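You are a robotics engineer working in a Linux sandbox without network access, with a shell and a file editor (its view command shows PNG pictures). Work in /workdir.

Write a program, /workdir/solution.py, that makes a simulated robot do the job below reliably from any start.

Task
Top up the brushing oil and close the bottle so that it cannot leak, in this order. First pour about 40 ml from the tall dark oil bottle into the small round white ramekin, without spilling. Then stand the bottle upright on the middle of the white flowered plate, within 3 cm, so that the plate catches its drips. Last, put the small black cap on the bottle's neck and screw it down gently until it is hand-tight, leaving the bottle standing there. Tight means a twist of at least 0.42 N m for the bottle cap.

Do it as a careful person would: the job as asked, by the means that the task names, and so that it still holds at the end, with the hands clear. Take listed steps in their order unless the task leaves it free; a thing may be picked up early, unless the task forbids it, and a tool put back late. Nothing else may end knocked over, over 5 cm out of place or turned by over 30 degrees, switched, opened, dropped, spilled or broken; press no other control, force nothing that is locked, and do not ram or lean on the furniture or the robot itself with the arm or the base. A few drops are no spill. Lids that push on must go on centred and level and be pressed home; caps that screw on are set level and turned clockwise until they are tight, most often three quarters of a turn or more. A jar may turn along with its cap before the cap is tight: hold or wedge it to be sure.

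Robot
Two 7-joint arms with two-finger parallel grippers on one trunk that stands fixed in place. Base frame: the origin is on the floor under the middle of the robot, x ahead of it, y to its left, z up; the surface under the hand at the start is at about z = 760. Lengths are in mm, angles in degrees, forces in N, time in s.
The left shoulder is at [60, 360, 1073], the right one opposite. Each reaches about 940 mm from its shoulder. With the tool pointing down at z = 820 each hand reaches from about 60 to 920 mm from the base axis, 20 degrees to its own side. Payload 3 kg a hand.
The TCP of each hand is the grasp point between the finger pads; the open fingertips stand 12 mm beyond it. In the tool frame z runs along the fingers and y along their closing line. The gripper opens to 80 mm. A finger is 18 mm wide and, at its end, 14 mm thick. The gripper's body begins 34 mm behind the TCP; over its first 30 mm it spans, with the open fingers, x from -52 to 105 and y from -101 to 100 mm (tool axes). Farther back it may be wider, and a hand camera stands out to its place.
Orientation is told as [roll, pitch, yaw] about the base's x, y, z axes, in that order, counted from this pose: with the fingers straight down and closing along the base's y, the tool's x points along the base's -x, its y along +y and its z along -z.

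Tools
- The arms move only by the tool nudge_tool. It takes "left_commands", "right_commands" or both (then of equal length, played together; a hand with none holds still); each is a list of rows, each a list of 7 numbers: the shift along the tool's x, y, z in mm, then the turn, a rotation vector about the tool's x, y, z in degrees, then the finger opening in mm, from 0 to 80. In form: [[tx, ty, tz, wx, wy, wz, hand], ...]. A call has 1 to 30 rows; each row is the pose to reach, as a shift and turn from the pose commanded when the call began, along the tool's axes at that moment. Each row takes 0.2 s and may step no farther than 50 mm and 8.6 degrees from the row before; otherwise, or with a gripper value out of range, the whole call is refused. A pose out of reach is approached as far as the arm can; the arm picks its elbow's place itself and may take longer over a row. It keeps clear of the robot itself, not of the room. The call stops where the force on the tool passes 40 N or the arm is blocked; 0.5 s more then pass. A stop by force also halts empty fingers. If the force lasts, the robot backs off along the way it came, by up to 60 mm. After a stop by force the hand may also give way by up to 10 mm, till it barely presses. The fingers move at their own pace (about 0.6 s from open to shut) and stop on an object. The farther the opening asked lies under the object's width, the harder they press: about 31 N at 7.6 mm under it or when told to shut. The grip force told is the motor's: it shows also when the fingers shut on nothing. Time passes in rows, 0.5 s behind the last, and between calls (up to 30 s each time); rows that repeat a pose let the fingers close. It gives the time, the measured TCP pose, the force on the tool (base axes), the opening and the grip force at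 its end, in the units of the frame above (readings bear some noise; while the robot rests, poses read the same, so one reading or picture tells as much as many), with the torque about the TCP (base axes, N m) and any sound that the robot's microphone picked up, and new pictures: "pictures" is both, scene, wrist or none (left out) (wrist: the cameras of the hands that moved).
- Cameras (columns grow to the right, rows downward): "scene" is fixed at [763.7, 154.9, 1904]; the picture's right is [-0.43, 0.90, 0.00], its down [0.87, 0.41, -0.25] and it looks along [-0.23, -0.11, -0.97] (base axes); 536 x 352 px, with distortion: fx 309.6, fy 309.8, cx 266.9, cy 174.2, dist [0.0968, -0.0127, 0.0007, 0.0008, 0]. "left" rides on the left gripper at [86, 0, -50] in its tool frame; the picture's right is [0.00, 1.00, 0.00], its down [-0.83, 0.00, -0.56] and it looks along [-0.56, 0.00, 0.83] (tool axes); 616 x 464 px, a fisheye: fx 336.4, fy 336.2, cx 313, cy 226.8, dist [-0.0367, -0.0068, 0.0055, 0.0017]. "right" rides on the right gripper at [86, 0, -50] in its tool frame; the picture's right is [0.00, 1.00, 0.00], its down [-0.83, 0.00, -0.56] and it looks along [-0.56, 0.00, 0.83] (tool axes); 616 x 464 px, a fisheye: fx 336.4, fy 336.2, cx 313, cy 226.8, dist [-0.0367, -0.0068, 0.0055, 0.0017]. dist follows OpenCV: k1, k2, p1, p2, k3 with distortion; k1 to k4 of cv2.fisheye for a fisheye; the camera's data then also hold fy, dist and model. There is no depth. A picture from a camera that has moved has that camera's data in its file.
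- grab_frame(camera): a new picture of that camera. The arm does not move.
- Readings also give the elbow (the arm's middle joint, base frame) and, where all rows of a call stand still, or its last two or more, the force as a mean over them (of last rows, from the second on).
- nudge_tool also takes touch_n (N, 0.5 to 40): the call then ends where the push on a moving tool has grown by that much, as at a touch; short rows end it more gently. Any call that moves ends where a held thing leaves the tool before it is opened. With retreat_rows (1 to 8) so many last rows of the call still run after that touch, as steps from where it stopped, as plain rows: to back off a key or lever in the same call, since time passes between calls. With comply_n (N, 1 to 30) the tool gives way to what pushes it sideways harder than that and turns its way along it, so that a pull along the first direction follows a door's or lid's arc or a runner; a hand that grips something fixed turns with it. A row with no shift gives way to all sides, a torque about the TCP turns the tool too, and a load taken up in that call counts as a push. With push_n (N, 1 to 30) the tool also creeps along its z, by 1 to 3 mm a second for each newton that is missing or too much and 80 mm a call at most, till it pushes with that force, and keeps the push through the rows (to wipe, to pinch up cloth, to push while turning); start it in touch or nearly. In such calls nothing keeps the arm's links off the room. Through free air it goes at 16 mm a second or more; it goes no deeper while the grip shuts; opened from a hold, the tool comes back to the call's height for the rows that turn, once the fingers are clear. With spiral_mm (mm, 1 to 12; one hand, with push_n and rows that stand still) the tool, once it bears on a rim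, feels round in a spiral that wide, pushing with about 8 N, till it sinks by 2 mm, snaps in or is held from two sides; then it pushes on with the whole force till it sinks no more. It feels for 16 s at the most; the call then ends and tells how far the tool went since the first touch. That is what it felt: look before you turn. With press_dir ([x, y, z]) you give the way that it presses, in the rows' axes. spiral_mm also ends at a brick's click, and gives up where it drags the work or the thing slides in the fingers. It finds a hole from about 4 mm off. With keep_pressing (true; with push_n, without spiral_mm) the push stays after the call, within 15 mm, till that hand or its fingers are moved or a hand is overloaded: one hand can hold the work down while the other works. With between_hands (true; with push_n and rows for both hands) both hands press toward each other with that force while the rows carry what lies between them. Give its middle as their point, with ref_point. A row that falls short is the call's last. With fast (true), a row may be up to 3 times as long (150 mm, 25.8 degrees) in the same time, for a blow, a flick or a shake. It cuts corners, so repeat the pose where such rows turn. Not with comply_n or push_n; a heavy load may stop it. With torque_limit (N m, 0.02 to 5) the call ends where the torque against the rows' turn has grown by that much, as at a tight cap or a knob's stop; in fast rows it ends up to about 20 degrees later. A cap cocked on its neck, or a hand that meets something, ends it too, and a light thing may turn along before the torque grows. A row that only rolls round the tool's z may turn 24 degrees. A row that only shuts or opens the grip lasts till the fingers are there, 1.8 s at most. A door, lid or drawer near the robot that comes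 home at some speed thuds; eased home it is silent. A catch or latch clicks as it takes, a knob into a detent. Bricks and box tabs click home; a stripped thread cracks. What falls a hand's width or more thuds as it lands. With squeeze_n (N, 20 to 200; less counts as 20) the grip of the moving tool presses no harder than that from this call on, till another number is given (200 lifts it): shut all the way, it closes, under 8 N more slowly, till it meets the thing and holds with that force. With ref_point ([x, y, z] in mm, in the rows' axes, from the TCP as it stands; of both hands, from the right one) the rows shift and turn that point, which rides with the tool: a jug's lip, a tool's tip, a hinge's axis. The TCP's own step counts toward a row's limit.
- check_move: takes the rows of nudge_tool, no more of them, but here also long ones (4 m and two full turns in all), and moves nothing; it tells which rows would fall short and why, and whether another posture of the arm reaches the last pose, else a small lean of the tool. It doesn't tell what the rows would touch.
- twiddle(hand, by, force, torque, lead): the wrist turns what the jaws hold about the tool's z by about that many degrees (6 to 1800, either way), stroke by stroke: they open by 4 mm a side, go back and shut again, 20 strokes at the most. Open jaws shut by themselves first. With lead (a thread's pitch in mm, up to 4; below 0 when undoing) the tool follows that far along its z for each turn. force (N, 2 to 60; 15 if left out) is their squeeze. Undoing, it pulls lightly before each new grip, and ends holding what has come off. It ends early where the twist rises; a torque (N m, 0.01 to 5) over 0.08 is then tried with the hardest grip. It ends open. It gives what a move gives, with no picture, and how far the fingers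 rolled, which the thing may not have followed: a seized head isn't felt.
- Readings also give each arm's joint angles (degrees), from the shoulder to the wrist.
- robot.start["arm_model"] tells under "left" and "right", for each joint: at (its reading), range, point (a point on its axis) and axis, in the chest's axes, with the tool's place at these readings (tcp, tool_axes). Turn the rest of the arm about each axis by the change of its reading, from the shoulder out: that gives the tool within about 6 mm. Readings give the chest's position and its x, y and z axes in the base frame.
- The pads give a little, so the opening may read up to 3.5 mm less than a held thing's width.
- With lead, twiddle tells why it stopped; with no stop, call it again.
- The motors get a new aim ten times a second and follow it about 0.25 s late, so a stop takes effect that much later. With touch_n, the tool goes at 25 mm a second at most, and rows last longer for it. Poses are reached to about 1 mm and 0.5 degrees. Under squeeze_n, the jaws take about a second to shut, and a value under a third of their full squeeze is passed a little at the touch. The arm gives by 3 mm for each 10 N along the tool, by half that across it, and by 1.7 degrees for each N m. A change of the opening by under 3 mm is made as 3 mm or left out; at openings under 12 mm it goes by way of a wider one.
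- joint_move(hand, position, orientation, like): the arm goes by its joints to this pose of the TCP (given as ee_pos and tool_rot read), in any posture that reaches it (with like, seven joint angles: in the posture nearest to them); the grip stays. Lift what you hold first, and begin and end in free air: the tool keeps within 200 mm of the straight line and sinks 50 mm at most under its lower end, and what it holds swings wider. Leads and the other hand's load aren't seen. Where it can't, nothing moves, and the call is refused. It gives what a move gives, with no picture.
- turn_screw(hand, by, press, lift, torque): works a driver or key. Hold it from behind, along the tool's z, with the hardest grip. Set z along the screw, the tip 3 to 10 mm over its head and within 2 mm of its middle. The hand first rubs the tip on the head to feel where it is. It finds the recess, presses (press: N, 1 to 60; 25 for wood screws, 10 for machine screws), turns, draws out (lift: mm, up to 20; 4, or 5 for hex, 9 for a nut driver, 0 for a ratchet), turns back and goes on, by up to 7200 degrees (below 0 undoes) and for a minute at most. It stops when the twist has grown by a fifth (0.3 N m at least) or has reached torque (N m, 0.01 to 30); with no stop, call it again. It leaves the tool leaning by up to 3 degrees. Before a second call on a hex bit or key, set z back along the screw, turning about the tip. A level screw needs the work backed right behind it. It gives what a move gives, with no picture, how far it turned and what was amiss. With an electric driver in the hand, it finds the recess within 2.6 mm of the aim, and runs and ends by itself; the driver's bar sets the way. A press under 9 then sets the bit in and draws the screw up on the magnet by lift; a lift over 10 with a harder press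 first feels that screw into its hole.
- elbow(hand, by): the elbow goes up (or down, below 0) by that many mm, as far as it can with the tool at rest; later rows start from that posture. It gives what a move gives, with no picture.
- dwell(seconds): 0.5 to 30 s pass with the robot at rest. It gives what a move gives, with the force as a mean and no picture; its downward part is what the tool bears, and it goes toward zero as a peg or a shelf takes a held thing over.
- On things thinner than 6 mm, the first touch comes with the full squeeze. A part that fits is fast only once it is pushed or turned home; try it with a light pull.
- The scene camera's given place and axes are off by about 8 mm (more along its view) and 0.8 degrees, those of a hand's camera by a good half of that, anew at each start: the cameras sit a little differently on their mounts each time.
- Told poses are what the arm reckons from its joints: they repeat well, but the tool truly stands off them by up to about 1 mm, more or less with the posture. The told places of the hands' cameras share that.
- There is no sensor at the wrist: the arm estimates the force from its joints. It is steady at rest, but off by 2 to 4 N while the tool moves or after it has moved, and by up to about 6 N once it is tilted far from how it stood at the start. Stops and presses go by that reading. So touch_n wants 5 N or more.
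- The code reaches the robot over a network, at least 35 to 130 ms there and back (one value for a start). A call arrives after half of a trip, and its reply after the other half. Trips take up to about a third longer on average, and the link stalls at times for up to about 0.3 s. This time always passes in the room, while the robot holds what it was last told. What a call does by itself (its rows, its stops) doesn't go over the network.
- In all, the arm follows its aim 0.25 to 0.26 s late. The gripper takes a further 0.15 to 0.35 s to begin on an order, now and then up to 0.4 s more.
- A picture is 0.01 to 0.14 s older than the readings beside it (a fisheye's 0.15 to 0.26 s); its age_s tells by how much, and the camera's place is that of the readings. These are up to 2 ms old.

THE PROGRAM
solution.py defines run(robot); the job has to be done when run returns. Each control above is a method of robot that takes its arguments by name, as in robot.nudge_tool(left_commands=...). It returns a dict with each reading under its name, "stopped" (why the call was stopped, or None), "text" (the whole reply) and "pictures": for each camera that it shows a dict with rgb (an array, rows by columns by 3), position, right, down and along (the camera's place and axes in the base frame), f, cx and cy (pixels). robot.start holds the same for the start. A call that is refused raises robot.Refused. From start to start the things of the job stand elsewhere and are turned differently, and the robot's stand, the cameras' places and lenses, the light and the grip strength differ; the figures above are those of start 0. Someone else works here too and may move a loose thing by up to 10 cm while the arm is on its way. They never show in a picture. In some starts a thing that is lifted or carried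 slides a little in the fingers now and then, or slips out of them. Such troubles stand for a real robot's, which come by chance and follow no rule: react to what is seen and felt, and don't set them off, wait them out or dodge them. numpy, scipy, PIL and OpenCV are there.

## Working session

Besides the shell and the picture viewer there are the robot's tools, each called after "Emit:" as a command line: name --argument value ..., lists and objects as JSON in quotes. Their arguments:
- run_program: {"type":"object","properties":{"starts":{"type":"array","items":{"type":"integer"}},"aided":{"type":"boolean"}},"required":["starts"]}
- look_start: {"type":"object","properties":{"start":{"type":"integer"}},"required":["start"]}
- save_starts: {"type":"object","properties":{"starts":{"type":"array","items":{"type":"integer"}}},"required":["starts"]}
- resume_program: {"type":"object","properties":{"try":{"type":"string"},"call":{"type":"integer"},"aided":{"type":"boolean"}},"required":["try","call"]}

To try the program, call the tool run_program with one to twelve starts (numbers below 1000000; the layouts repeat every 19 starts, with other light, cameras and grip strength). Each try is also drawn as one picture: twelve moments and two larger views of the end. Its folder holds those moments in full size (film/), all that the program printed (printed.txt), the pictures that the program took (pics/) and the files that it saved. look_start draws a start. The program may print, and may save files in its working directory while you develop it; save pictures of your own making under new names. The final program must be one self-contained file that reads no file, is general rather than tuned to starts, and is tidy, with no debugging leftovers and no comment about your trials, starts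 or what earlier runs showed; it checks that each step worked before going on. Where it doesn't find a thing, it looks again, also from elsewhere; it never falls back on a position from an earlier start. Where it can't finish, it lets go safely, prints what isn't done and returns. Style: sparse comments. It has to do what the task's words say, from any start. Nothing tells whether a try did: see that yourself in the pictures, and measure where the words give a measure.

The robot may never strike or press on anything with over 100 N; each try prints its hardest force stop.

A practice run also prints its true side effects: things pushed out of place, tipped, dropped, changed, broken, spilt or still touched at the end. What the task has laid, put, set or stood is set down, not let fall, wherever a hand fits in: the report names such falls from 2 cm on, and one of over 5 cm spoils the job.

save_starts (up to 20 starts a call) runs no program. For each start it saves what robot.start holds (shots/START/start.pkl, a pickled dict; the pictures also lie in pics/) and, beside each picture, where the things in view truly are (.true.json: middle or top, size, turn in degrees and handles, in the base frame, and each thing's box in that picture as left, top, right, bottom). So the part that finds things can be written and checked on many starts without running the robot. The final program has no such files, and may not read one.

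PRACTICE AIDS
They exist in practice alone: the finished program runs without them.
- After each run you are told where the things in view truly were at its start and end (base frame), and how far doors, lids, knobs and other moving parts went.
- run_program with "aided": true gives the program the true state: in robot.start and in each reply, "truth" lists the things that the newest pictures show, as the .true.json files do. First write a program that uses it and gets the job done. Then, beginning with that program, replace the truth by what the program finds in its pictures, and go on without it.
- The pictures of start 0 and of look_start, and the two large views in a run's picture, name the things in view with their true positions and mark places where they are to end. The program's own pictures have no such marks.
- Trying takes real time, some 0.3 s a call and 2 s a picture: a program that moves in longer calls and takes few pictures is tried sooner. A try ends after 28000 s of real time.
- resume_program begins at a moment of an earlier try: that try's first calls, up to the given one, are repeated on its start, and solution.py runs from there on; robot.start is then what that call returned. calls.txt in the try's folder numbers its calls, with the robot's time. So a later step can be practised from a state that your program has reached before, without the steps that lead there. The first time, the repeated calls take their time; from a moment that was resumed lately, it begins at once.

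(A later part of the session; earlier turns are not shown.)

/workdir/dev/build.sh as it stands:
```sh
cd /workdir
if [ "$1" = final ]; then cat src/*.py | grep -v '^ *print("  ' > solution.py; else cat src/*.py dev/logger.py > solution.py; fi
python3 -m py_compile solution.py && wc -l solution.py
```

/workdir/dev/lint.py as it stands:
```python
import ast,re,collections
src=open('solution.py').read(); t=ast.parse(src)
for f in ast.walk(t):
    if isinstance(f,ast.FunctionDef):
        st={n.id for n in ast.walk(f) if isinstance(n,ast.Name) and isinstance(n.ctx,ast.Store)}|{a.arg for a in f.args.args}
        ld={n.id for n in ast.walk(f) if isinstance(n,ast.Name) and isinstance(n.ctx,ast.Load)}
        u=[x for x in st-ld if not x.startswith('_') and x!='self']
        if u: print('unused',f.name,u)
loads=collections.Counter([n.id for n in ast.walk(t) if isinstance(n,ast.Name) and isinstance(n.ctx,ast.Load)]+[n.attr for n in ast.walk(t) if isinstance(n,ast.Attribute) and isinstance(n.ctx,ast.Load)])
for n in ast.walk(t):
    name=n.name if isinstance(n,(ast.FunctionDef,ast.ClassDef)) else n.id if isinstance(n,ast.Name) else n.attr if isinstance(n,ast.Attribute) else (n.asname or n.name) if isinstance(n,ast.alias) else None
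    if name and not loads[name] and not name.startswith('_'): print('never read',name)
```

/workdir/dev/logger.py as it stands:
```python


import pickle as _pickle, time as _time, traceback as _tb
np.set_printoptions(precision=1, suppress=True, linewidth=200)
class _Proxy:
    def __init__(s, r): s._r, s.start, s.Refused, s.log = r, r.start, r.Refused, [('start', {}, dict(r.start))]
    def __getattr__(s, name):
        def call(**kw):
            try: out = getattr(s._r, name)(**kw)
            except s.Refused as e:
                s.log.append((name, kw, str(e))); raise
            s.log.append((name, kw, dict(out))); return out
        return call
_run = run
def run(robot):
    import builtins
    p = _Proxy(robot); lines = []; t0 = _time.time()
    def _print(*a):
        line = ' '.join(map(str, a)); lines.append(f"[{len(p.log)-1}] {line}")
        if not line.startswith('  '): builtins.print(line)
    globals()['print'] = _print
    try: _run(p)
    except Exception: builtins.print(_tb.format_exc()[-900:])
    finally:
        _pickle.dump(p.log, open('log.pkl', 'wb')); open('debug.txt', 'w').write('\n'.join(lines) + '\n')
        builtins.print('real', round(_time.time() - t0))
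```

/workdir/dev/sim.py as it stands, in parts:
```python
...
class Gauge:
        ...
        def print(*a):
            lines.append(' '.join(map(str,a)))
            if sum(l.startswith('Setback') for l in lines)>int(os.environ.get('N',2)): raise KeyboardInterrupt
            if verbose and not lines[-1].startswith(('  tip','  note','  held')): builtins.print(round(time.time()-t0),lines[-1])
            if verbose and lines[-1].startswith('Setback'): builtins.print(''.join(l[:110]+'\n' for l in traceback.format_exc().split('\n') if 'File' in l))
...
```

```bash
cd /workdir && cp -r src bak/src_1605 && sh dev/build.sh final && python3 dev/lint.py; awk 'length>120' solution.py; grep -n "print(" solution.py; grep -n "open(\|pickle\|imwrite\|import os" solution.py; sed -n 112,510p solution.py
```

```text
1872 solution.py
never read run
1477:                return print(f"Poured {self.poured:.0f} ml.")
1544:        print(f"The bottle stands {self.off_centre():.0f} mm from the plate's middle.")
1815:                return print(f"The cap is tight at {torque:.2f} N m after {self.screwed:.0f} degrees.")
1868:            print(f"Setback in the step '{name}': {setback}.")
1872:    print(f"Not done: {'; '.join(name for name, _ in job.steps_left())}." if job.steps_left() else "Done.")
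# ---------------------------------------------------------------- cameras

class View:
    """A hand camera's picture; mount is that camera's shared correction (turn, shift)."""

    def __init__(self, hand, picture, mount, readings, blockers):
        self.mount, self.blockers = mount, blockers
        self.tool, self.opening = tool_pose(readings, hand), readings[f"{hand}_gripper_width"]
        self.rgb = np.asarray(picture["rgb"]).astype(np.float32)
        self.told_place = np.array(picture["position"], float)
        self.told_axes = Rotation.from_matrix(
            np.array([picture[k] for k in ("right", "down", "along")], float).T).as_matrix()
        self.focal = np.array([picture["f"], picture.get("fy", picture["f"])], float)
        self.middle = np.array([picture["cx"], picture["cy"]], float)
        self.fisheye = picture.get("model") == "fisheye"
        self.dist = np.zeros(5)
        self.dist[:len(picture.get("dist", []))] = picture.get("dist", [])
        self.clear = self._clear_mask(self.opening)
        self.shades = {}

    def frame(self):
        return self.told_place + self.told_axes @ self.mount[3:], self.told_axes @ from_rotvec(self.mount[:3])

    @property
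    def place(self):
        return self.frame()[0]

    def _pixels(self, local):
        x, y, z = np.moveaxis(local, -1, 0)
        k = self.dist
        if self.fisheye:
            r = np.maximum(np.hypot(x, y), 1e-9)
            t = np.arctan2(r, z)
            t2 = t * t
            scale = t * (1 + t2 * (k[0] + t2 * (k[1] + t2 * (k[2] + t2 * k[3])))) / r
            u, v = x * scale, y * scale
        else:
            z = np.maximum(z, 0.6 * np.hypot(x, y) + 1e-9)
            x, y = x / z, y / z
            r2 = x * x + y * y
            scale = 1 + r2 * (k[0] + r2 * (k[1] + r2 * k[4]))
            u = x * scale + 2 * k[2] * x * y + k[3] * (r2 + 2 * x * x)
            v = y * scale + k[2] * (r2 + 2 * y * y) + 2 * k[3] * x * y
        return np.stack([u, v], -1) * self.focal + self.middle

    def project(self, points):
        place, axes = self.frame()
        return self._pixels((np.asarray(points, float) - place) @ axes)

    def local_rays(self, pixels):
        flat = ((np.asarray(pixels, float) - self.middle) / self.focal).reshape(-1, 1, 2)
        if self.fisheye:
            xy = cv2.fisheye.undistortPoints(flat, np.eye(3), self.dist[:4])
        else:
            xy = cv2.undistortPoints(flat, np.eye(3), self.dist)
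        return unit(np.c_[xy[:, 0], np.ones(len(xy))])

    def _clear_mask(self, opening):
        """Pixels that show the room, not the lens's dark corners or the camera's own hand."""
        rows, cols = self.rgb.shape[:2]
        mask = np.zeros((rows, cols), np.uint8)
        mask[3:-3, 3:-3] = 1
        v, u = np.mgrid[:rows, :cols]
        mask[np.hypot(u - self.middle[0], v - self.middle[1]) > self.focal[0]] = 0
        blocks = [((-12, 12), (side * (opening / 2 - 7), side * (opening / 2 + 19)), (-12, 17)) for side in (-1, 1)]
        blocks += [((-13, 15), (side * (opening / 2 - 3), side * (opening / 2 + 31)), (-40, -8)) for side in (-1, 1)]
        blocks += [((-20, 20), (y, y + 20), (-60, -29)) for y in range(-110, 110, 20)]
        for block in blocks:
            corners = (np.array(list(itertools.product(*block))) - LENS) @ LENS_AXES
            cv2.fillConvexPoly(mask, cv2.convexHull(self._pixels(corners).astype(np.int32)), 0)
        return mask.astype(np.float32)

    def sample(self, image, pixels):
        """Values of an image at pixels of any shape, and whether each lies in clear view."""
        shape = pixels.shape[:-1]
        count = int(np.prod(shape))
        where = np.zeros((count // 1024 + 1, 1024, 2), np.float32)
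        where.reshape(-1, 2)[:count] = np.clip(pixels.reshape(-1, 2), -50, 5000)
        values, clear = (cv2.remap(i, where, None, cv2.INTER_LINEAR) for i in (image, self.clear))
        values = values.reshape(-1, *image.shape[2:])[:count].reshape(*shape, *image.shape[2:])
        return values, clear.ravel()[:count].reshape(shape) > 0.99

    def look_up(self, image, points):
        return self.sample(image, self.project(points))

    def shaded(self, shade, blur):
        if (shade, blur) not in self.shades:
            self.shades[shade, blur] = cv2.GaussianBlur(shade(self), (0, 0), blur)
        return self.shades[shade, blur]

    def shows(self, local):
        return self.sample(self.clear, self._pixels(local))[1]


LENS = np.array([86.0, 0.0, -50.0])
LENS_AXES = turn("y", -34.2) @ turn("z", 90)
PAD_CORNER = (8.8, 9.4, -5.6)


def peak(values):
    """Index of the largest value, refined between its neighbours."""
    i = int(np.clip(np.argmax(values), 1, len(values) - 2))
    a, b, c = values[i - 1:i + 2]
    return i + float(np.clip(0.5 * (a - c) / min(a - 2 * b + c, -1e-9), -1, 1))


def pad_corners(view):
    """Rays to the outer rear corners of the black pads and their known places, in camera axes."""
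    p, R = view.tool
    light = np.log(view.rgb.mean(2) + 8)
    step, rays, places = 0.25, [], []
    offsets = np.arange(-24, 24, step)
    dz, dy = np.meshgrid(offsets, offsets, indexing="ij")

    def mean_over(image, ys, zs):
        box = ((dy > ys[0]) & (dy < ys[1]) & (dz > zs[0]) & (dz < zs[1])).astype(np.float32)
        return cv2.filter2D(image, -1, box / box.sum())

    for side in (-1, 1):
        def place(y, z):
            local = np.broadcast_arrays(PAD_CORNER[0], side * (view.opening / 2 + PAD_CORNER[1] + y), PAD_CORNER[2] + z)
            return p + np.stack(local, -1) @ R.T

        flat = view.look_up(light, place(dy, dz))[0]
        pad = mean_over(flat, (-6, -0.5), (1, 12))
        rough = np.sqrt(np.maximum(mean_over(flat * flat, (-6, -0.5), (1, 12)) - pad * pad, 0))
        beside, behind = mean_over(flat, (0.5, 3.5), (1, 12)) - pad, mean_over(flat, (-3, 2), (-3, -0.5)) - pad
        score = np.minimum(beside, behind) + 0.3 * (beside + behind) - 2 * rough - 9 * (np.hypot(dy, dz) > 17)
        i, j = np.unravel_index(np.argmax(score), score.shape)
        if score[i, j] < 0.15:
            return None
        y, z, fine = offsets[j], offsets[i], np.arange(-2.5, 2.5, 0.1)
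        for _ in range(2):
            across = view.look_up(view.rgb, place(y + fine[:, None], z + np.arange(2, 10)))[0].mean((1, 2))
            y += fine[0] + 0.1 * peak(ndimage.gaussian_filter1d(across, 3, order=1))
            along = view.look_up(view.rgb, place(y + np.arange(-3.5, -0.9, 0.5), z + fine[:, None]))[0].mean((1, 2))
            z += fine[0] + 0.1 * peak(-ndimage.gaussian_filter1d(along, 3, order=1))
        rays.append(view.local_rays(view.project(place(y, z)))[0])
        places.append((place(0, 0) - view.told_place) @ view.told_axes)
    return np.array(rays), np.array(places)


def agreed_corners(views):
    """The pad corners on which most pictures of one hand agree."""
    found = np.array([c for c in map(pad_corners, views) if c is not None])
    if len(found) < 2:
        return None
    rays = []
    for seen in found[:, 0].transpose(1, 0, 2):
        agree = norm(seen[:, None] - seen) < 0.006
        best = agree[np.argmax(agree.sum(1))]
        if best.sum() < 2:
            return None
        rays.append(seen[best].mean(0))
    return np.array(rays), found[:, 1].mean(0)


def fit_mounts(mounts, corners, fits=()):
    """Corrects the hand cameras, so that they agree with the pads and with each other on things seen."""
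    spread = np.tile([0.35] * 3 + [3.0] * 3, 2)

    def residuals(x):
        out = [x[:12] / spread]
        for hand, mount in zip(HANDS, x[:12].reshape(2, 6)):
            mounts[hand][:] = mount
            if corners[hand]:
                rays, places = corners[hand]
                out.append((unit(places - mount[3:]) @ from_rotvec(mount[:3]) - rays).ravel() / 0.0007)
        for fit, shift in zip(fits, x[12:].reshape(-1, 2)):
            miss = fit.misses(fit.p + at_height(shift, 0), fit.R)
            out.append(0.6 * np.sign(miss) * np.sqrt(np.log1p((miss / 1.5) ** 2)))
        return np.concatenate(out)

    residuals(least_squares(residuals, np.r_[mounts["left"], mounts["right"], np.zeros(2 * len(fits))]).x)


# ---------------------------------------------------------------- finding things

def darkness(view):
    """High for black things, also where they shine; low for wood and for other colours."""
    red, green, blue = view.rgb.transpose(2, 0, 1)
    return -np.log(np.max([red - 0.5 * blue, blue - 0.6 * red, green - 0.6 * blue], axis=0) + 15)


def dullness(view):
    """Like darkness, but stays high where a black thing mirrors a lamp."""
    red, green, blue = view.rgb.transpose(2, 0, 1)
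    return -np.log(np.max([red - 0.9 * blue, blue - 0.9 * red, 0.15 * green], axis=0) + 30)


def paleness(view):
    return np.log(view.rgb[..., 2] + 60)


class Solid:
    """A stack of rounded squares, each given as (height, half width, corner radius)."""

    def __init__(self, sections, shade):
        sections = np.array(sections, float)
        rows = [[sections[0, 0], 1, 1]]
        for a, b in zip(sections, sections[1:]):
            rows.extend(np.linspace(a, b, int(np.ceil(norm(b - a) / 5)), endpoint=False))
        z, half, corner = np.array(rows + [sections[-1], [sections[-1, 0], 1, 1]]).T[..., None]
        flat = np.linspace(-1, 1, 10)[1:-1] if (half > corner).any() else []
        quarter = [((1, 0, 0), (1, y, 0)) for y in flat] + [(toward(a), (1, 1, 0)) for a in np.arange(3, 90, 6)]
        u, side = np.concatenate([np.array(quarter) @ turn("z", a).T for a in range(0, 360, 90)]).transpose(1, 0, 2)
        self.mesh = (half - corner)[..., None] * side + corner[..., None] * u + z[..., None] * UP
        rise = unit(np.diff(self.mesh, axis=0))
        rise = np.concatenate([rise[:1], rise[1:] + rise[:-1], rise[-1:]])
        self.normals = unit(np.cross(np.cross(UP, u), rise))
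        self.shade = shade

    def outline(self, view, p, R):
        """Points of the outer outline in the solid's axes, with their pixels and outward ways."""
        facing = (self.normals * unit((view.place - p) @ R - self.mesh)).sum(-1, keepdims=True)
        table = np.concatenate([self.mesh, self.normals, facing], -1)
        found = []
        for a, b in ((table, np.roll(table, 1, 1)), (table[1:], table[:-1])):
            cross = a[..., 6] * b[..., 6] < 0
            a, b = a[cross], b[cross]
            mix = a + (b - a) * (a[:, 6:] / (a[:, 6:] - b[:, 6:]))
            for middle, edge in ((a, b), (b, a)):
                on_end = norm(middle[:, :2]) < 2
                mix[on_end, :3] = edge[on_end, :3]
            found.append(mix)
        found = np.concatenate(found)
        pixels = view.project(found[:, :3] @ R.T + p)
        outward = unit(view.project((found[:, :3] + 0.2 * found[:, 3:6]) @ R.T + p) - pixels)
        filled = np.zeros(view.clear.shape, np.float32)
        layers = np.clip(view.project(self.mesh @ R.T + p), -3000, 3000).round().astype(np.int32)
        for i in range(len(layers) - 1):
            cv2.fillConvexPoly(filled, cv2.convexHull(layers[i:i + 2].reshape(-1, 2)), 1)
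        inside, clear = view.sample(filled, pixels + 2.5 * outward)
        keep = np.flatnonzero(clear & (inside < 0.5) & ~blocked(view.place, found[:, :3] @ R.T + p, view.blockers))
        keep = keep[np.unique(np.round(pixels[keep] / 1.5), axis=0, return_index=True)[1]]
        return found[keep, :3], pixels[keep], outward[keep]


BOTTLE = Solid([(0, 25, 9), (1.5, 28, 12), (5, 29, 12), (210, 29, 12), (220, 28.4, 13), (230, 26.2, 16),
                (238, 22.5, 18), (245, 17.8, 17), (251, 15, 15), (259, 13.8, 13.8), (286, 13.3, 13.3),
                (288, 15.1, 15.1), (291.5, 15.1, 15.1), (293, 13.4, 13.4), (304.5, 13.4, 13.4), (305.7, 12.3, 12.3)],
               darkness)
CAP = Solid([(0, 16.3, 16.3), (0.3, 16.6, 16.6), (17, 16.6, 16.6), (18, 15.8, 15.8)], dullness)
MILL = Solid([(0, 27.5, 27.5), (20, 27.5, 27.5), (70, 24, 24), (125, 25, 25), (155, 26, 26), (168, 17, 17)], darkness)
RIM = Solid([(42.5, 43.5, 43.5), (43.6, 44.8, 44.8), (44.9, 44.8, 44.8), (46, 43.5, 43.5)], paleness)
PLATE = Solid([(15, 93.5, 93.5), (16, 95, 95), (17, 95, 95), (18, 93.5, 93.5)], paleness)
BOTTLE_HEIGHT, CAP_HEIGHT, CAP_RADIUS, RIM_HEIGHT, PLATE_FLOOR = 306.0, 18.0, 16.6, 46.0, 5.0


class Fit:
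    """Moves a solid, through place(x), until its outline lies on the edges in the views."""

    def __init__(self, solid, views, place, x, spread, reaches=(9, 5, 3, 3)):
        shades = [view.shaded(solid.shade, 0.7) for view in views]
        first = self.x = np.array(x, float)
        bounds = first - 3 * np.array(spread), first + 3 * np.array(spread)
        for reach in reaches:
            self.edges = [(v, *self._edges(solid, v, shade, *place(self.x), reach)) for v, shade in zip(views, shades)]
            self.strong = np.concatenate([edges[4] for edges in self.edges])
            if self.strong.sum() < 10:
                self.support, self.count = 0.0, 0
                break
            self.x = least_squares(lambda x: np.r_[self.misses(*place(x)), (x - first) / spread], self.x,
                                   bounds=bounds, loss="cauchy", f_scale=reach / 4, x_scale=spread, max_nfev=8).x
            self.count = int((abs(self.misses(*place(self.x))) < 0.6 * reach).sum())
            self.support = self.count / len(self.strong)
        self.p, self.R = place(self.x)

    def misses(self, p, R):
        return np.concatenate([((view.project(points @ R.T + p) - target) * outward).sum(1)
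                               for view, points, target, outward, _ in self.edges])[self.strong]

    def closeness(self):
        return np.exp(-self.misses(self.p, self.R) ** 2).sum() / max(len(self.strong), 1)

    @staticmethod
    def _edges(solid, view, shade, p, R, reach):
        points, pixels, outward = solid.outline(view, p, R)
        zoom = np.maximum(260 / norm(points @ R.T + p - view.place), 1)[:, None]
        steps = np.arange(-reach - 1, reach + 1.1, 0.25)
        values, clear = view.sample(shade, pixels[:, None] + steps[:, None] * (zoom * outward)[:, None])
        fall = (values[:, :-8] - values[:, 8:]) * clear[:, :-8] * clear[:, 8:]
        steps = steps[4:-4]
        best = np.argmax(fall * (1 - 0.3 * (steps / reach) ** 4), axis=1)
        strong = fall[np.arange(len(best)), best] > 0.09
        return points, pixels + steps[best, None] * zoom * outward, outward / zoom, strong


def standing(z, yaw=0.0):
    return lambda x: (at_height(x, z), turn("z", x[2] if len(x) > 2 else yaw))


def best_spots(score, points, count, apart):
    score, spots = score.copy(), []
    for _ in range(count):
        i = np.unravel_index(np.argmax(score), score.shape)
        spots.append((points[i], float(score[i])))
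        score[norm(points - points[i]) < apart] = -9
    return spots


def disc_spots(views, shade, height, inner, outer, area, count=3):
    """Where a round patch stands out from all that surrounds it."""
    step = 2.5
    points = grid(step, TABLE + height, [(low - outer, high + outer) for low, high in area])
    ways = ring((0, 0, 0), -1 / step, np.arange(0, 360, 22.5))[:, :2]
    total, weight = np.zeros((2, len(ways), *points.shape[:2]), np.float32)
    for view in views:
        values, clear = view.look_up(view.shaded(shade, 0.7), points)
        for k, way in enumerate(ways):
            a, b = (tuple(np.round(way * r).astype(int)) for r in (inner, outer))
            seen = np.roll(clear, a, (0, 1)) & np.roll(clear, b, (0, 1))
            total[k] += seen * np.clip(np.roll(values, a, (0, 1)) - np.roll(values, b, (0, 1)), -0.5, 0.6)
            weight[k] += seen
    contrast = np.sort(total / (weight + 0.25 * len(views)), axis=0)
    inside = (slice(int(outer / step), -int(outer / step)),) * 2
    return best_spots((contrast.mean(0) + contrast[2])[inside] / 2, points[inside], count, outer)


def fit_round(solid):
    return lambda views, p: Fit(solid, views, standing(p[2]), p[:2], [20, 20])


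def fit_cap(views, p):
    """The cap may stand on either end or, once dropped, lie on its side."""
    def lying(x):
        return at_height(x, p[2] + CAP_RADIUS) - CAP_HEIGHT / 2 * toward(x[2]), turn("z", x[2]) @ turn("y", 90)

    fit = fit_round(CAP)(views, p)
    if fit.closeness() >= 0.7:
        return fit
    others = [Fit(CAP, views, lying, [*p[:2], heading], [20, 20, 30]) for heading in range(0, 180, 36)]
    return max([fit, *others], key=lambda other: other.closeness() + 0.15 * (other is fit))


def looks_hollow(view, cap):
    """An upturned cap shows a rim that is lighter than its inside."""
    points = rings(cap + CAP_HEIGHT * UP, (11, 12, 14, 15), 10).reshape(4, -1, 3)
    light, clear = view.look_up(np.log(view.rgb.mean(2) + 10), points)
    contrast = np.percentile(light[2:].max(0) - light[:2].min(0), 25)
    return clear.all() and contrast > np.interp(norm(view.place - cap), [160, 260], [0.3, 0.15])


def best_fit(fitter, views, spots, least):
    fits = [(fitter(views, at_height(p, TABLE)), score) for p, score in spots if score > 0.12]
    fits = [(fit.support * score, fit) for fit, score in fits if fit.support > least and fit.count >= 25]
    return max(fits, key=lambda f: f[0])[1] if fits else None


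def find_plate(views, area=AREA):
    return best_fit(fit_round(PLATE), views, disc_spots(views, paleness, 17, 89, 102, area), 0.5)


def find_ramekin(views, area=AREA):
    return best_fit(fit_round(RIM), views, disc_spots(views, paleness, 45, 41.5, 51, area), 0.55)


def find_cap(views, area=AREA):
    return best_fit(fit_cap, views, disc_spots(views, darkness, 12, 9, 27, area, 5), 0.5 + 0.25 / len(views))


def column_spots(views, rungs, area, count):
    """Where something dark stands upright; rungs are (height, distance that lies beside it)."""
    points = grid(8.0, TABLE, area)
    total, weight = np.zeros((2, *points.shape[:2]), np.float32)
    for view in views:
        shade = view.shaded(darkness, 1.5)
        across = unit(np.cross(UP, points - view.place))
        for height, beside in rungs:
            rung = np.stack([points + height * UP + k * beside * across for k in (0, -1, 1)])
            values, clear = view.look_up(shade, rung)
            seen = clear.all(0)
            total += seen * np.clip(values[0] - values[1:].max(0), -0.3, 0.7)
            weight += seen
    return best_spots(total / (weight + 0.3 * len(rungs) * len(views)), points, count, 50)


def fit_bottle(views, p):
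    fits = [Fit(BOTTLE, views, standing(p[2]), [*p[:2], yaw], [30, 30, 60], (12, 6, 3, 2)) for yaw in (0, 22, 45, 67)]
    return max(fits, key=lambda fit: fit.support)


def find_bottle(views, area=AREA):
    rungs = [(h, 48) for h in (25, 80, 135, 200)] + [(h, 25) for h in (268, 280, 292)]
    for p, score in column_spots(views, rungs, area, 2):
        fit = fit_bottle(views, p)
        if score > 0.2 and fit.support > 0.5 and fit.count > 60:
            return fit
    return None


def find_mill(views, bottle):
    spots = column_spots(views, [(h, 42) for h in (40, 80, 120, 150)], AREA, 5)
    return best_fit(fit_round(MILL), views, [(p, 1.0) for p, _ in spots if norm((p - bottle)[:2]) > 55], 0.55)


# ---------------------------------------------------------------- arms and free space

# Wrist, gripper body, the box on its back, and the camera on its stalk.
```

Emit:
run_program --starts '[210,211,212,213,214,215,216,217,218,219,220,221]'

```text
start 210: the program ran to its end; ended at 301 s after 242 calls; force stops 0; side effects: none; picture: runs/034_start210/film.png
truly, at the start (base frame, mm): olive oil bottle middle [811.0, -42.0, 913.0], turned 139.0 degrees; oil dish middle [440.0, -475.0, 783.0], turned 171.0 degrees; plate top [442.0, -88.0, 765.0], turned -10.0 degrees; pepper mill middle [770.0, 140.0, 850.0], turned -90.0 degrees; mozzarella piece middle [621.0, -363.0, 801.0], turned -56.0 degrees; mozzarella piece middle [614.0, -392.0, 805.0], turned -89.0 degrees; square bowl middle [634.0, -335.0, 804.0], turned -90.0 degrees; mozzarella piece middle [582.0, -344.0, 794.0], turned -80.0 degrees; mozzarella piece middle [584.0, -369.0, 795.0], turned -87.0 degrees; mozzarella piece middle [638.0, -398.0, 798.0], turned -91.0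 degrees; mozzarella piece middle [603.0, -342.0, 791.0], turned -92.0 degrees; mozzarella piece middle [660.0, -370.0, 795.0], turned -106.0 degrees; mozzarella piece middle [599.0, -314.0, 790.0], turned -100.0 degrees; flour spoon middle [675.0, 210.0, 769.0], turned -87.0 degrees
truly, at the end (base frame, mm): olive oil bottle middle [442.0, -84.0, 918.0], turned -105.0 degrees; oil dish middle [440.0, -475.0, 783.0], turned 172.0 degrees; plate top [442.0, -88.0, 765.0], turned -10.0 degrees; bottle cap middle [442.0, -84.0, 1066.0], turned -102.0 degrees; pepper mill middle [770.0, 140.0, 850.0], turned -90.0 degrees; mozzarella piece middle [621.0, -363.0, 801.0], turned -56.0 degrees; mozzarella piece middle [614.0, -392.0, 805.0], turned -89.0 degrees; square bowl middle [634.0, -335.0, 804.0], turned -90.0 degrees; mozzarella piece middle [582.0, -344.0, 794.0], turned -80.0 degrees; mozzarella piece middle [584.0, -369.0, 795.0], turned -87.0 degrees; mozzarella piece middle [638.0, -398.0, 798.0], turned -91.0 degrees; mozzarella piece middle [603.0, -342.0, 791.0], turned -92.0 degrees; mozzarella piece middle [660.0, -370.0, 795.0], turned -106.0 degrees; mozzarella piece middle [599.0, -314.0, 790.0], turned -100.0 degrees; flour spoon middle [675.0, 210.0, 769.0], turned -87.0 degrees
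Poured 40 ml.
The bottle stands 1 mm from the plate's middle.
The cap is tight at 0.60 N m after 361 degrees.
The bottle stands 6 mm from the plate's middle.
Done.

start 211: the program ran to its end; ended at 453 s after 293 calls; force stops 0; side effects: none; picture: runs/034_start211/film.png
truly, at the start (base frame, mm): olive oil bottle middle [832.0, -59.0, 913.0], turned -128.0 degrees; oil dish middle [380.0, -202.0, 783.0], turned 36.0 degrees; plate top [606.0, 11.0, 765.0], turned -155.0 degrees; mozzarella piece middle [614.0, -342.0, 805.0], turned -89.0 degrees; mozzarella piece middle [621.0, -313.0, 801.0], turned -56.0 degrees; mozzarella piece middle [582.0, -294.0, 794.0], turned -80.0 degrees; mozzarella piece middle [584.0, -319.0, 795.0], turned -87.0 degrees
truly, at the end (base frame, mm): olive oil bottle middle [608.0, 14.0, 918.0], turned 30.0 degrees; oil dish middle [380.0, -202.0, 783.0], turned 36.0 degrees; plate top [606.0, 11.0, 765.0], turned -155.0 degrees; bottle cap middle [608.0, 14.0, 1066.0], turned -125.0 degrees; mozzarella piece middle [614.0, -342.0, 805.0], turned -89.0 degrees; mozzarella piece middle [621.0, -313.0, 801.0], turned -56.0 degrees; mozzarella piece middle [582.0, -294.0, 794.0], turned -80.0 degrees; mozzarella piece middle [584.0, -319.0, 795.0], turned -87.0 degrees
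truly, parts that move: oven power switch turns from 0 (shut) to 90 (open) degrees: 0 at the start, 0 to 0 on the way, 0 at the end
Poured 43 ml.
The bottle stands 3 mm from the plate's middle.
The cap is tight at 0.60 N m after 357 degrees.
The bottle stands 4 mm from the plate's middle.
Done.

start 212: the program ran to its end; ended at 360 s after 229 calls; force stops 0; side effects: none; picture: runs/034_start212/film.png
truly, at the start (base frame, mm): olive oil bottle middle [761.0, -32.0, 913.0], turned 8.0 degrees; oil dish middle [228.0, -378.0, 783.0], turned 108.0 degrees; plate top [304.0, -152.0, 765.0], turned -9.0 degrees; mozzarella piece middle [532.0, -344.0, 794.0], turned -80.0 degrees; mozzarella piece middle [534.0, -369.0, 795.0], turned -87.0 degrees; mozzarella piece middle [564.0, -392.0, 805.0], turned -89.0 degrees; mozzarella piece middle [571.0, -363.0, 801.0], turned -56.0 degrees; mozzarella piece middle [553.0, -342.0, 791.0], turned -92.0 degrees; mozzarella piece middle [549.0, -314.0, 790.0], turned -100.0 degrees; square bowl middle [584.0, -335.0, 804.0], turned -90.0 degrees
truly, at the end (base frame, mm): olive oil bottle middle [307.0, -149.0, 918.0], turned 180.0 degrees; oil dish middle [228.0, -378.0, 783.0], turned 108.0 degrees; bottle cap middle [307.0, -149.0, 1066.0], turned -47.0 degrees; mozzarella piece middle [532.0, -344.0, 794.0], turned -80.0 degrees; mozzarella piece middle [534.0, -369.0, 795.0], turned -87.0 degrees; mozzarella piece middle [564.0, -392.0, 805.0], turned -89.0 degrees; mozzarella piece middle [571.0, -363.0, 801.0], turned -56.0 degrees; mozzarella piece middle [553.0, -342.0, 791.0], turned -92.0 degrees; mozzarella piece middle [549.0, -314.0, 790.0], turned -100.0 degrees; square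 bowl middle [584.0, -335.0, 804.0], turned -90.0 degrees
Poured 41 ml.
The bottle stands 3 mm from the plate's middle.
The cap is tight at 0.60 N m after 356 degrees.
The bottle stands 4 mm from the plate's middle.
Done.

start 213: the program ran to its end; ended at 452 s after 300 calls; force stops 0; side effects: none; picture: runs/034_start213/film.png
truly, at the start (base frame, mm): olive oil bottle middle [735.0, -17.0, 913.0], turned -110.0 degrees; oil dish middle [311.0, -171.0, 783.0], turned 83.0 degrees; plate top [516.0, -37.0, 765.0], turned -100.0 degrees; mozzarella piece middle [582.0, -295.0, 794.0], turned -80.0 degrees; mozzarella piece middle [584.0, -319.0, 795.0], turned -87.0 degrees; mozzarella piece middle [621.0, -313.0, 801.0], turned -56.0 degrees; mozzarella piece middle [613.0, -342.0, 805.0], turned -89.0 degrees; mozzarella piece middle [603.0, -292.0, 791.0], turned -92.0 degrees; mozzarella piece middle [599.0, -265.0, 790.0], turned -100.0 degrees; square bowl middle [634.0, -285.0, 804.0], turned -90.0 degrees; basil sprig middle [545.0, -135.0, 785.0], turned -107.0 degrees; mozzarella piece middle [597.0, -335.0, 784.0], turned -98.0 degrees; mozzarella piece middle [638.0, -348.0, 798.0], turned -91.0 degrees; mozzarella piece middle [613.0, -285.0, 778.0], turned -104.0 degrees; mozzarella piece middle [628.0, -313.0, 786.0], turned -84.0 degrees
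truly, at the end (base frame, mm): olive oil bottle middle [518.0, -36.0, 918.0], turned 45.0 degrees; oil dish middle [311.0, -171.0, 783.0], turned 83.0 degrees; plate top [516.0, -37.0, 765.0], turned -100.0 degrees; bottle cap middle [518.0, -36.0, 1066.0], turned 40.0 degrees; mozzarella piece middle [582.0, -295.0, 794.0], turned -80.0 degrees; mozzarella piece middle [584.0, -319.0, 795.0], turned -87.0 degrees; mozzarella piece middle [621.0, -313.0, 801.0], turned -56.0 degrees; mozzarella piece middle [613.0, -342.0, 805.0], turned -89.0 degrees; mozzarella piece middle [603.0, -292.0, 791.0], turned -92.0 degrees; mozzarella piece middle [599.0, -265.0, 790.0], turned -100.0 degrees; square bowl middle [634.0, -285.0, 804.0], turned -90.0 degrees; basil sprig middle [544.0, -136.0, 785.0], turned -106.0 degrees; mozzarella piece middle [597.0, -335.0, 784.0], turned -98.0 degrees; mozzarella piece middle [638.0, -348.0, 798.0], turned -91.0 degrees; mozzarella piece middle [613.0, -285.0, 778.0], turned -104.0 degrees; mozzarella piece middle [628.0, -313.0, 786.0], turned -84.0 degrees
Poured 39 ml.
The bottle stands 1 mm from the plate's middle.
Setback in the step 'screw the cap on': the cap slipped from the fingers.
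The cap is tight at 0.60 N m after 365 degrees.
The bottle stands 3 mm from the plate's middle.
Done.

start 214: the program ran to its end; ended at 332 s after 236 calls; force stops 0; side effects: none; picture: runs/034_start214/film.png
truly, at the start (base frame, mm): olive oil bottle middle [748.0, -31.0, 913.0], turned 24.0 degrees; oil dish middle [345.0, -260.0, 783.0], turned -157.0 degrees; plate top [412.0, 14.0, 765.0], turned 176.0 degrees
truly, at the end (base frame, mm): olive oil bottle middle [411.0, 11.0, 918.0], turned 14.0 degrees; oil dish middle [345.0, -260.0, 783.0], turned -157.0 degrees; plate top [412.0, 14.0, 765.0], turned 176.0 degrees; bottle cap middle [411.0, 11.0, 1066.0], turned -105.0 degrees
Poured 40 ml.
The bottle stands 3 mm from the plate's middle.
The cap is tight at 0.60 N m after 338 degrees.
The bottle stands 4 mm from the plate's middle.
Done.

start 215: the program ran to its end; ended at 517 s after 347 calls; force stops 0; side effects: none; picture: runs/034_start215/film.png
truly, at the start (base frame, mm): olive oil bottle middle [828.0, 52.0, 913.0], turned 111.0 degrees; oil dish middle [336.0, -211.0, 783.0], turned -105.0 degrees; plate top [628.0, 92.0, 765.0], turned -91.0 degrees; pepper mill middle [770.0, 240.0, 850.0], turned -90.0 degrees; mozzarella piece middle [613.0, -292.0, 805.0], turned -89.0 degrees; mozzarella piece middle [621.0, -263.0, 801.0], turned -56.0 degrees; mozzarella piece middle [638.0, -298.0, 798.0], turned -91.0 degrees; salt shaker middle [790.0, 310.0, 804.0], turned -90.0 degrees; square bowl middle [634.0, -235.0, 804.0], turned -90.0 degrees; mozzarella piece middle [584.0, -269.0, 795.0], turned -87.0 degrees; mozzarella piece middle [582.0, -245.0, 794.0],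 turned -80.0 degrees; mozzarella piece middle [660.0, -270.0, 795.0], turned -106.0 degrees; flour spoon middle [675.0, 310.0, 769.0], turned -87.0 degrees; mozzarella piece middle [603.0, -242.0, 791.0], turned -92.0 degrees; mozzarella piece middle [628.0, -263.0, 786.0], turned -84.0 degrees; mozzarella piece middle [597.0, -285.0, 784.0], turned -98.0 degrees
truly, at the end (base frame, mm): olive oil bottle middle [627.0, 87.0, 918.0], turned 120.0 degrees; oil dish middle [336.0, -211.0, 783.0], turned -105.0 degrees; bottle cap middle [627.0, 87.0, 1066.0], turned -144.0 degrees; pepper mill middle [770.0, 240.0, 850.0], turned -90.0 degrees; mozzarella piece middle [613.0, -292.0, 805.0], turned -89.0 degrees; mozzarella piece middle [621.0, -263.0, 801.0], turned -56.0 degrees; mozzarella piece middle [638.0, -298.0, 798.0], turned -91.0 degrees; salt shaker middle [790.0, 310.0, 804.0], turned -90.0 degrees; square bowl middle [634.0, -235.0, 804.0], turned -90.0 degrees; mozzarella piece middle [584.0, -269.0, 795.0], turned -87.0 degrees; mozzarella piece middle [582.0, -245.0, 794.0], turned -80.0 degrees; mozzarella piece middle [660.0, -270.0, 795.0], turned -106.0 degrees; flour spoon middle [675.0, 310.0, 769.0], turned -87.0 degrees; mozzarella piece middle [603.0, -242.0, 791.0], turned -92.0 degrees; mozzarella piece middle [628.0, -263.0, 786.0], turned -84.0 degrees; mozzarella piece middle [597.0, -285.0, 784.0], turned -98.0 degrees
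truly, parts that move: oven power switch turns from 0 (shut) to 90 (open) degrees: 0 at the start, 0 to 0 on the way, 0 at the end
Poured 43 ml.
The bottle stands 3 mm from the plate's middle.
The bottle stands 2 mm from the plate's middle.
The cap is tight at 0.60 N m after 342 degrees.
The bottle stands 4 mm from the plate's middle.
Done.

start 216: the program ran to its end; ended at 315 s after 224 calls; force stops 0; side effects: none; picture: runs/034_start216/film.png
truly, at the start (base frame, mm): olive oil bottle middle [717.0, -12.0, 913.0], turned 69.0 degrees; oil dish middle [356.0, -272.0, 783.0], turned -60.0 degrees; plate top [533.0, 7.0, 765.0], turned 3.0 degrees
truly, at the end (base frame, mm): olive oil bottle middle [532.0, 4.0, 918.0], turned 165.0 degrees; oil dish middle [356.0, -272.0, 783.0], turned -60.0 degrees; plate top [533.0, 7.0, 765.0], turned 3.0 degrees; bottle cap middle [532.0, 4.0, 1066.0], turned -21.0 degrees
Poured 42 ml.
The bottle stands 2 mm from the plate's middle.
The cap is tight at 0.60 N m after 361 degrees.
The bottle stands 2 mm from the plate's middle.
Done.

start 217: the program ran to its end; ended at 299 s after 222 calls; force stops 0; side effects: none; picture: runs/034_start217/film.png
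truly, at the start (base frame, mm): olive oil bottle middle [873.0, -68.0, 913.0], turned -44.0 degrees; oil dish middle [334.0, -337.0, 783.0], turned 130.0 degrees; plate top [372.0, -63.0, 765.0], turned -97.0 degrees; mozzarella piece middle [632.0, -294.0, 794.0], turned -80.0 degrees; mozzarella piece middle [634.0, -319.0, 795.0], turned -87.0 degrees; mozzarella piece middle [664.0, -342.0, 805.0], turned -89.0 degrees; mozzarella piece middle [671.0, -313.0, 801.0], turned -56.0 degrees; mozzarella piece middle [653.0, -292.0, 791.0], turned -92.0 degrees; square bowl middle [684.0, -285.0, 804.0], turned -90.0 degrees; mozzarella piece middle [649.0, -264.0, 790.0], turned -100.0 degrees
truly, at the end (base frame, mm): olive oil bottle middle [370.0, -67.0, 918.0], turned -150.0 degrees; oil dish middle [334.0, -337.0, 783.0], turned 130.0 degrees; plate top [372.0, -63.0, 765.0], turned -97.0 degrees; bottle cap middle [370.0, -67.0, 1066.0], turned -126.0 degrees; mozzarella piece middle [632.0, -294.0, 794.0], turned -80.0 degrees; mozzarella piece middle [634.0, -319.0, 795.0], turned -87.0 degrees; mozzarella piece middle [664.0, -342.0, 805.0], turned -89.0 degrees; mozzarella piece middle [671.0, -313.0, 801.0], turned -56.0 degrees; mozzarella piece middle [653.0, -292.0, 791.0], turned -92.0 degrees; square bowl middle [684.0, -285.0, 804.0], turned -90.0 degrees; mozzarella piece middle [649.0, -264.0, 790.0], turned -100.0 degrees
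Poured 38 ml.
The bottle stands 3 mm from the plate's middle.
The cap is tight at 0.60 N m after 336 degrees.
The bottle stands 3 mm from the plate's middle.
Done.

start 218: the program ran to its end; ended at 440 s after 285 calls; force stops 0; side effects: none; picture: runs/034_start218/film.png
truly, at the start (base frame, mm): olive oil bottle middle [773.0, -65.0, 913.0], turned 21.0 degrees; oil dish middle [370.0, -117.0, 783.0], turned -163.0 degrees; plate top [598.0, -28.0, 765.0], turned 84.0 degrees
truly, at the end (base frame, mm): olive oil bottle middle [599.0, -30.0, 918.0], turned 45.0 degrees; oil dish middle [370.0, -117.0, 783.0], turned -163.0 degrees; plate top [598.0, -28.0, 765.0], turned 84.0 degrees; bottle cap middle [599.0, -30.0, 1066.0], turned -38.0 degrees
Poured 41 ml.
The bottle stands 2 mm from the plate's middle.
Setback in the step 'screw the cap on': the cap slipped from the fingers.
The cap is tight at 0.60 N m after 369 degrees.
The bottle stands 4 mm from the plate's middle.
Done.

start 219: the program ran to its end; ended at 312 s after 229 calls; force stops 0; side effects: none; picture: runs/034_start219/film.png
truly, at the start (base frame, mm): olive oil bottle middle [840.0, -42.0, 913.0], turned -166.0 degrees; oil dish middle [386.0, -412.0, 783.0], turned 13.0 degrees; plate top [485.0, 25.0, 765.0], turned -74.0 degrees
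truly, at the end (base frame, mm): olive oil bottle middle [485.0, 25.0, 918.0], turned -165.0 degrees; oil dish middle [386.0, -412.0, 783.0], turned 13.0 degrees; plate top [485.0, 25.0, 765.0], turned -74.0 degrees; bottle cap middle [485.0, 25.0, 1066.0], turned 11.0 degrees
Poured 43 ml.
The bottle stands 0 mm from the plate's middle.
The cap is tight at 0.60 N m after 332 degrees.
The bottle stands 1 mm from the plate's middle.
Done.

start 220: the program ran to its end; ended at 618 s after 337 calls; force stops 0; side effects: none; picture: runs/034_start220/film.png
truly, at the start (base frame, mm): olive oil bottle middle [797.0, -65.0, 913.0], turned 45.0 degrees; oil dish middle [403.0, -442.0, 783.0], turned -42.0 degrees; plate top [494.0, -72.0, 765.0], turned -93.0 degrees; pepper mill middle [770.0, 140.0, 850.0], turned -90.0 degrees
truly, at the end (base frame, mm): olive oil bottle middle [497.0, -71.0, 918.0], turned -30.0 degrees; oil dish middle [403.0, -442.0, 783.0], turned -42.0 degrees; plate top [494.0, -72.0, 765.0], turned -93.0 degrees; bottle cap middle [497.0, -71.0, 1066.0], turned 2.0 degrees; pepper mill middle [770.0, 140.0, 850.0], turned -90.0 degrees; mozzarella piece middle [582.0, -345.0, 794.0], turned -80.0 degrees
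Poured 44 ml.
The bottle stands 1 mm from the plate's middle.
Setback in the step 'screw the cap on': the cap slipped from the fingers.
Setback in the step 'screw the cap on': the cap slipped from the fingers.
Setback in the step 'screw the cap on': the cap slipped from the fingers.
The cap is tight at 0.60 N m after 440 degrees.
The bottle stands 2 mm from the plate's middle.
Done.

start 221: the program ran to its end; ended at 567 s after 377 calls; force stops 0; side effects: none; picture: runs/034_start221/film.png
truly, at the start (base frame, mm): olive oil bottle middle [851.0, -31.0, 913.0], turned 112.0 degrees; oil dish middle [334.0, -206.0, 783.0], turned -173.0 degrees; plate top [547.0, 19.0, 765.0], turned 40.0 degrees; pepper mill middle [820.0, 190.0, 850.0], turned -90.0 degrees; basil sprig middle [588.0, 111.0, 786.0], turned 32.0 degrees
truly, at the end (base frame, mm): olive oil bottle middle [546.0, 14.0, 918.0], turned 90.0 degrees; oil dish middle [334.0, -206.0, 783.0], turned -173.0 degrees; plate top [547.0, 19.0, 765.0], turned 40.0 degrees; bottle cap middle [546.0, 14.0, 1066.0], turned -130.0 degrees; pepper mill middle [820.0, 190.0, 850.0], turned -90.0 degrees; basil sprig middle [589.0, 111.0, 785.0], turned 33.0 degrees
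Setback in the step 'pour the oil': the bottle kept slipping.
Poured 40 ml.
The bottle stands 2 mm from the plate's middle.
The cap is tight at 0.60 N m after 330 degrees.
The bottle stands 5 mm from the plate's middle.
Done.
```

View /workdir/runs/034_start221/film.png

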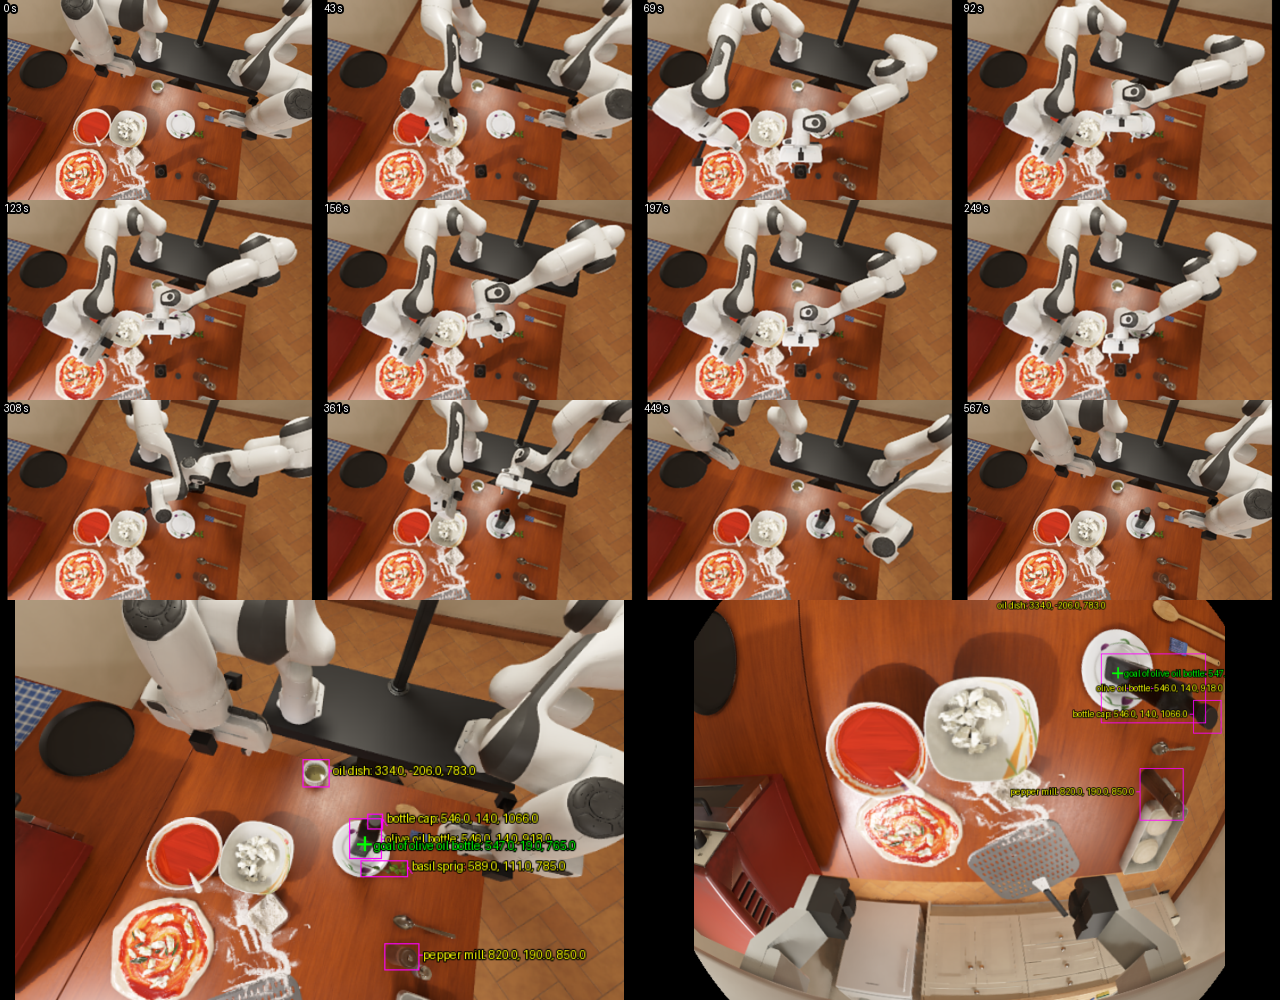

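```bash
cd /workdir && cp solution.py bak/solution_final_034.py && sed -n 14,175p runs/034_start221/calls.txt | cut -c1-170 | grep -v "grab_frame" | head -110; ls runs/034_start221/pics | head -80 | tr '\n' ' '
```

```text
15 36.4 s joint_move
16 37.8 s joint_move
17 41.1 s joint_move
18 43.5 s joint_move
19 45.1 s joint_move
20 46.6 s joint_move
21 48.2 s joint_move
22 49.8 s joint_move
23 51.4 s joint_move
24 53.0 s joint_move
27 56.4 s nudge_tool
30 59.0 s nudge_tool
33 61.0 s nudge_tool
36 63.2 s nudge_tool
38 65.4 s nudge_tool
39 67.0 s nudge_tool
41 69.4 s nudge_tool
43 74.3 s nudge_tool
44 75.9 s nudge_tool
45 78.9 s nudge_tool
47 86.5 s joint_move
48 88.7 s joint_move
49 90.2 s joint_move
50 91.7 s joint_move
51 93.0 s joint_move
52 94.4 s joint_move
53 95.8 s joint_move
56 98.8 s nudge_tool
59 101.3 s nudge_tool
62 103.0 s nudge_tool
65 104.9 s nudge_tool
67 106.9 s nudge_tool
68 109.0 s nudge_tool
70 110.8 s nudge_tool
71 112.7 s nudge_tool
72 115.7 s nudge_tool
74 122.7 s joint_move
75 124.3 s joint_move
76 125.4 s joint_move
77 126.4 s joint_move
80 129.6 s nudge_tool
83 132.0 s nudge_tool
86 133.7 s nudge_tool
89 135.7 s nudge_tool
91 137.8 s nudge_tool
92 139.9 s nudge_tool
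94 141.9 s nudge_tool
95 143.8 s nudge_tool
96 146.8 s nudge_tool
98 153.9 s joint_move
99 155.7 s joint_move
100 156.9 s joint_move
101 157.9 s joint_move
104 161.0 s nudge_tool
107 163.3 s nudge_tool
110 165.0 s nudge_tool
113 166.9 s nudge_tool
115 168.9 s nudge_tool
116 171.0 s nudge_tool
118 173.5 s nudge_tool
119 175.3 s nudge_tool
120 178.3 s nudge_tool
122 186.5 s joint_move
123 188.8 s joint_move
124 190.6 s joint_move
125 191.7 s joint_move
128 194.8 s nudge_tool
131 197.1 s nudge_tool
134 198.8 s nudge_tool
137 201.5 s nudge_tool
139 203.5 s nudge_tool
140 205.6 s nudge_tool
142 207.4 s nudge_tool
143 209.7 s nudge_tool
144 212.7 s nudge_tool
146 214.3 s joint_move
147 215.8 s joint_move
148 217.3 s joint_move
149 218.8 s joint_move
150 220.4 s joint_move
151 221.9 s joint_move
152 223.4 s joint_move
153 231.8 s joint_move
154 233.3 s joint_move
155 235.0 s joint_move
156 237.2 s joint_move
157 238.7 s joint_move
158 240.2 s joint_move
159 241.7 s joint_move
162 244.8 s nudge_tool
165 247.1 s nudge_tool
168 248.8 s nudge_tool
171 251.4 s nudge_tool
173 253.4 s nudge_tool
174 255.0 s nudge_tool
000_left.json 000_left.png 000_right.json 000_right.png 000_scene.json 000_scene.png 001_left.json 001_left.png 002_right.json 002_right.png 004_left.json 004_left.png 007_left.json 007_left.png 009_left.json 009_left.png 011_right.json 011_right.png 014_right.json 014_right.png 016_right.json 016_right.png 030_left.json 030_left.png 031_right.json 031_right.png 034_left.json 034_left.png 035_right.json 035_right.png 037_left.json 037_left.png 038_right.json 038_right.png 040_left.json 040_left.png 041_right.json 041_right.png 044_right.json 044_right.png 047_right.json 047_right.png 050_right.json 050_right.png 055_right.json 055_right.png 065_left.json 065_left.png 066_right.json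 066_right.png 069_left.json 069_left.png 070_right.json 070_right.png 072_left.json 072_left.png 073_right.json 073_right.png 075_left.json 075_left.png 076_right.json 076_right.png 079_right.json 079_right.png 082_right.json 082_right.png 087_right.json 087_right.png 093_left.json 093_left.png 094_right.json 094_right.png 097_left.json 097_left.png 098_right.json 098_right.png 100_left.json 100_left.png 101_right.json 101_right.png 
```

```bash
cd /workdir && python3 - <<'E'
import glob,re,cv2,numpy as np
calls=[l.split() for l in open('runs/034_start221/calls.txt')]
grabs=[int(c[0]) for c in calls if c[-1]=='grab_frame']
pics=sorted(p for p in glob.glob('runs/034_start221/pics/*.png') if '/000_' not in p)
print(len(grabs),len(pics))
m=dict(zip(grabs,pics))
ids=[37,40,42,66,69,90,93,114,117,138,141,172,175,177]
ims=[]
for i in ids:
    if i not in m: print('no',i); continue
    im=cv2.imread(m[i]); print(i,m[i][-13:],end='; ')
    im=im[40:380,190:440].copy()
    cv2.putText(im,str(i),(5,20),0,0.7,(0,255,0),2); ims.append(im)
while len(ims)%7: ims.append(0*ims[0])
cv2.imwrite('tmp/s221.png',np.vstack([np.hstack(ims[k:k+7]) for k in range(0,len(ims),7)]))
E
```

```text
140 140
37 044_right.png; 40 047_right.png; 42 050_right.png; 66 079_right.png; 69 082_right.png; 90 106_right.png; 93 110_right.png; 114 134_right.png; 117 137_right.png; 138 161_right.png; 141 164_right.png; 172 199_right.png; 175 202_right.png; 177 204_right.png; 
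```

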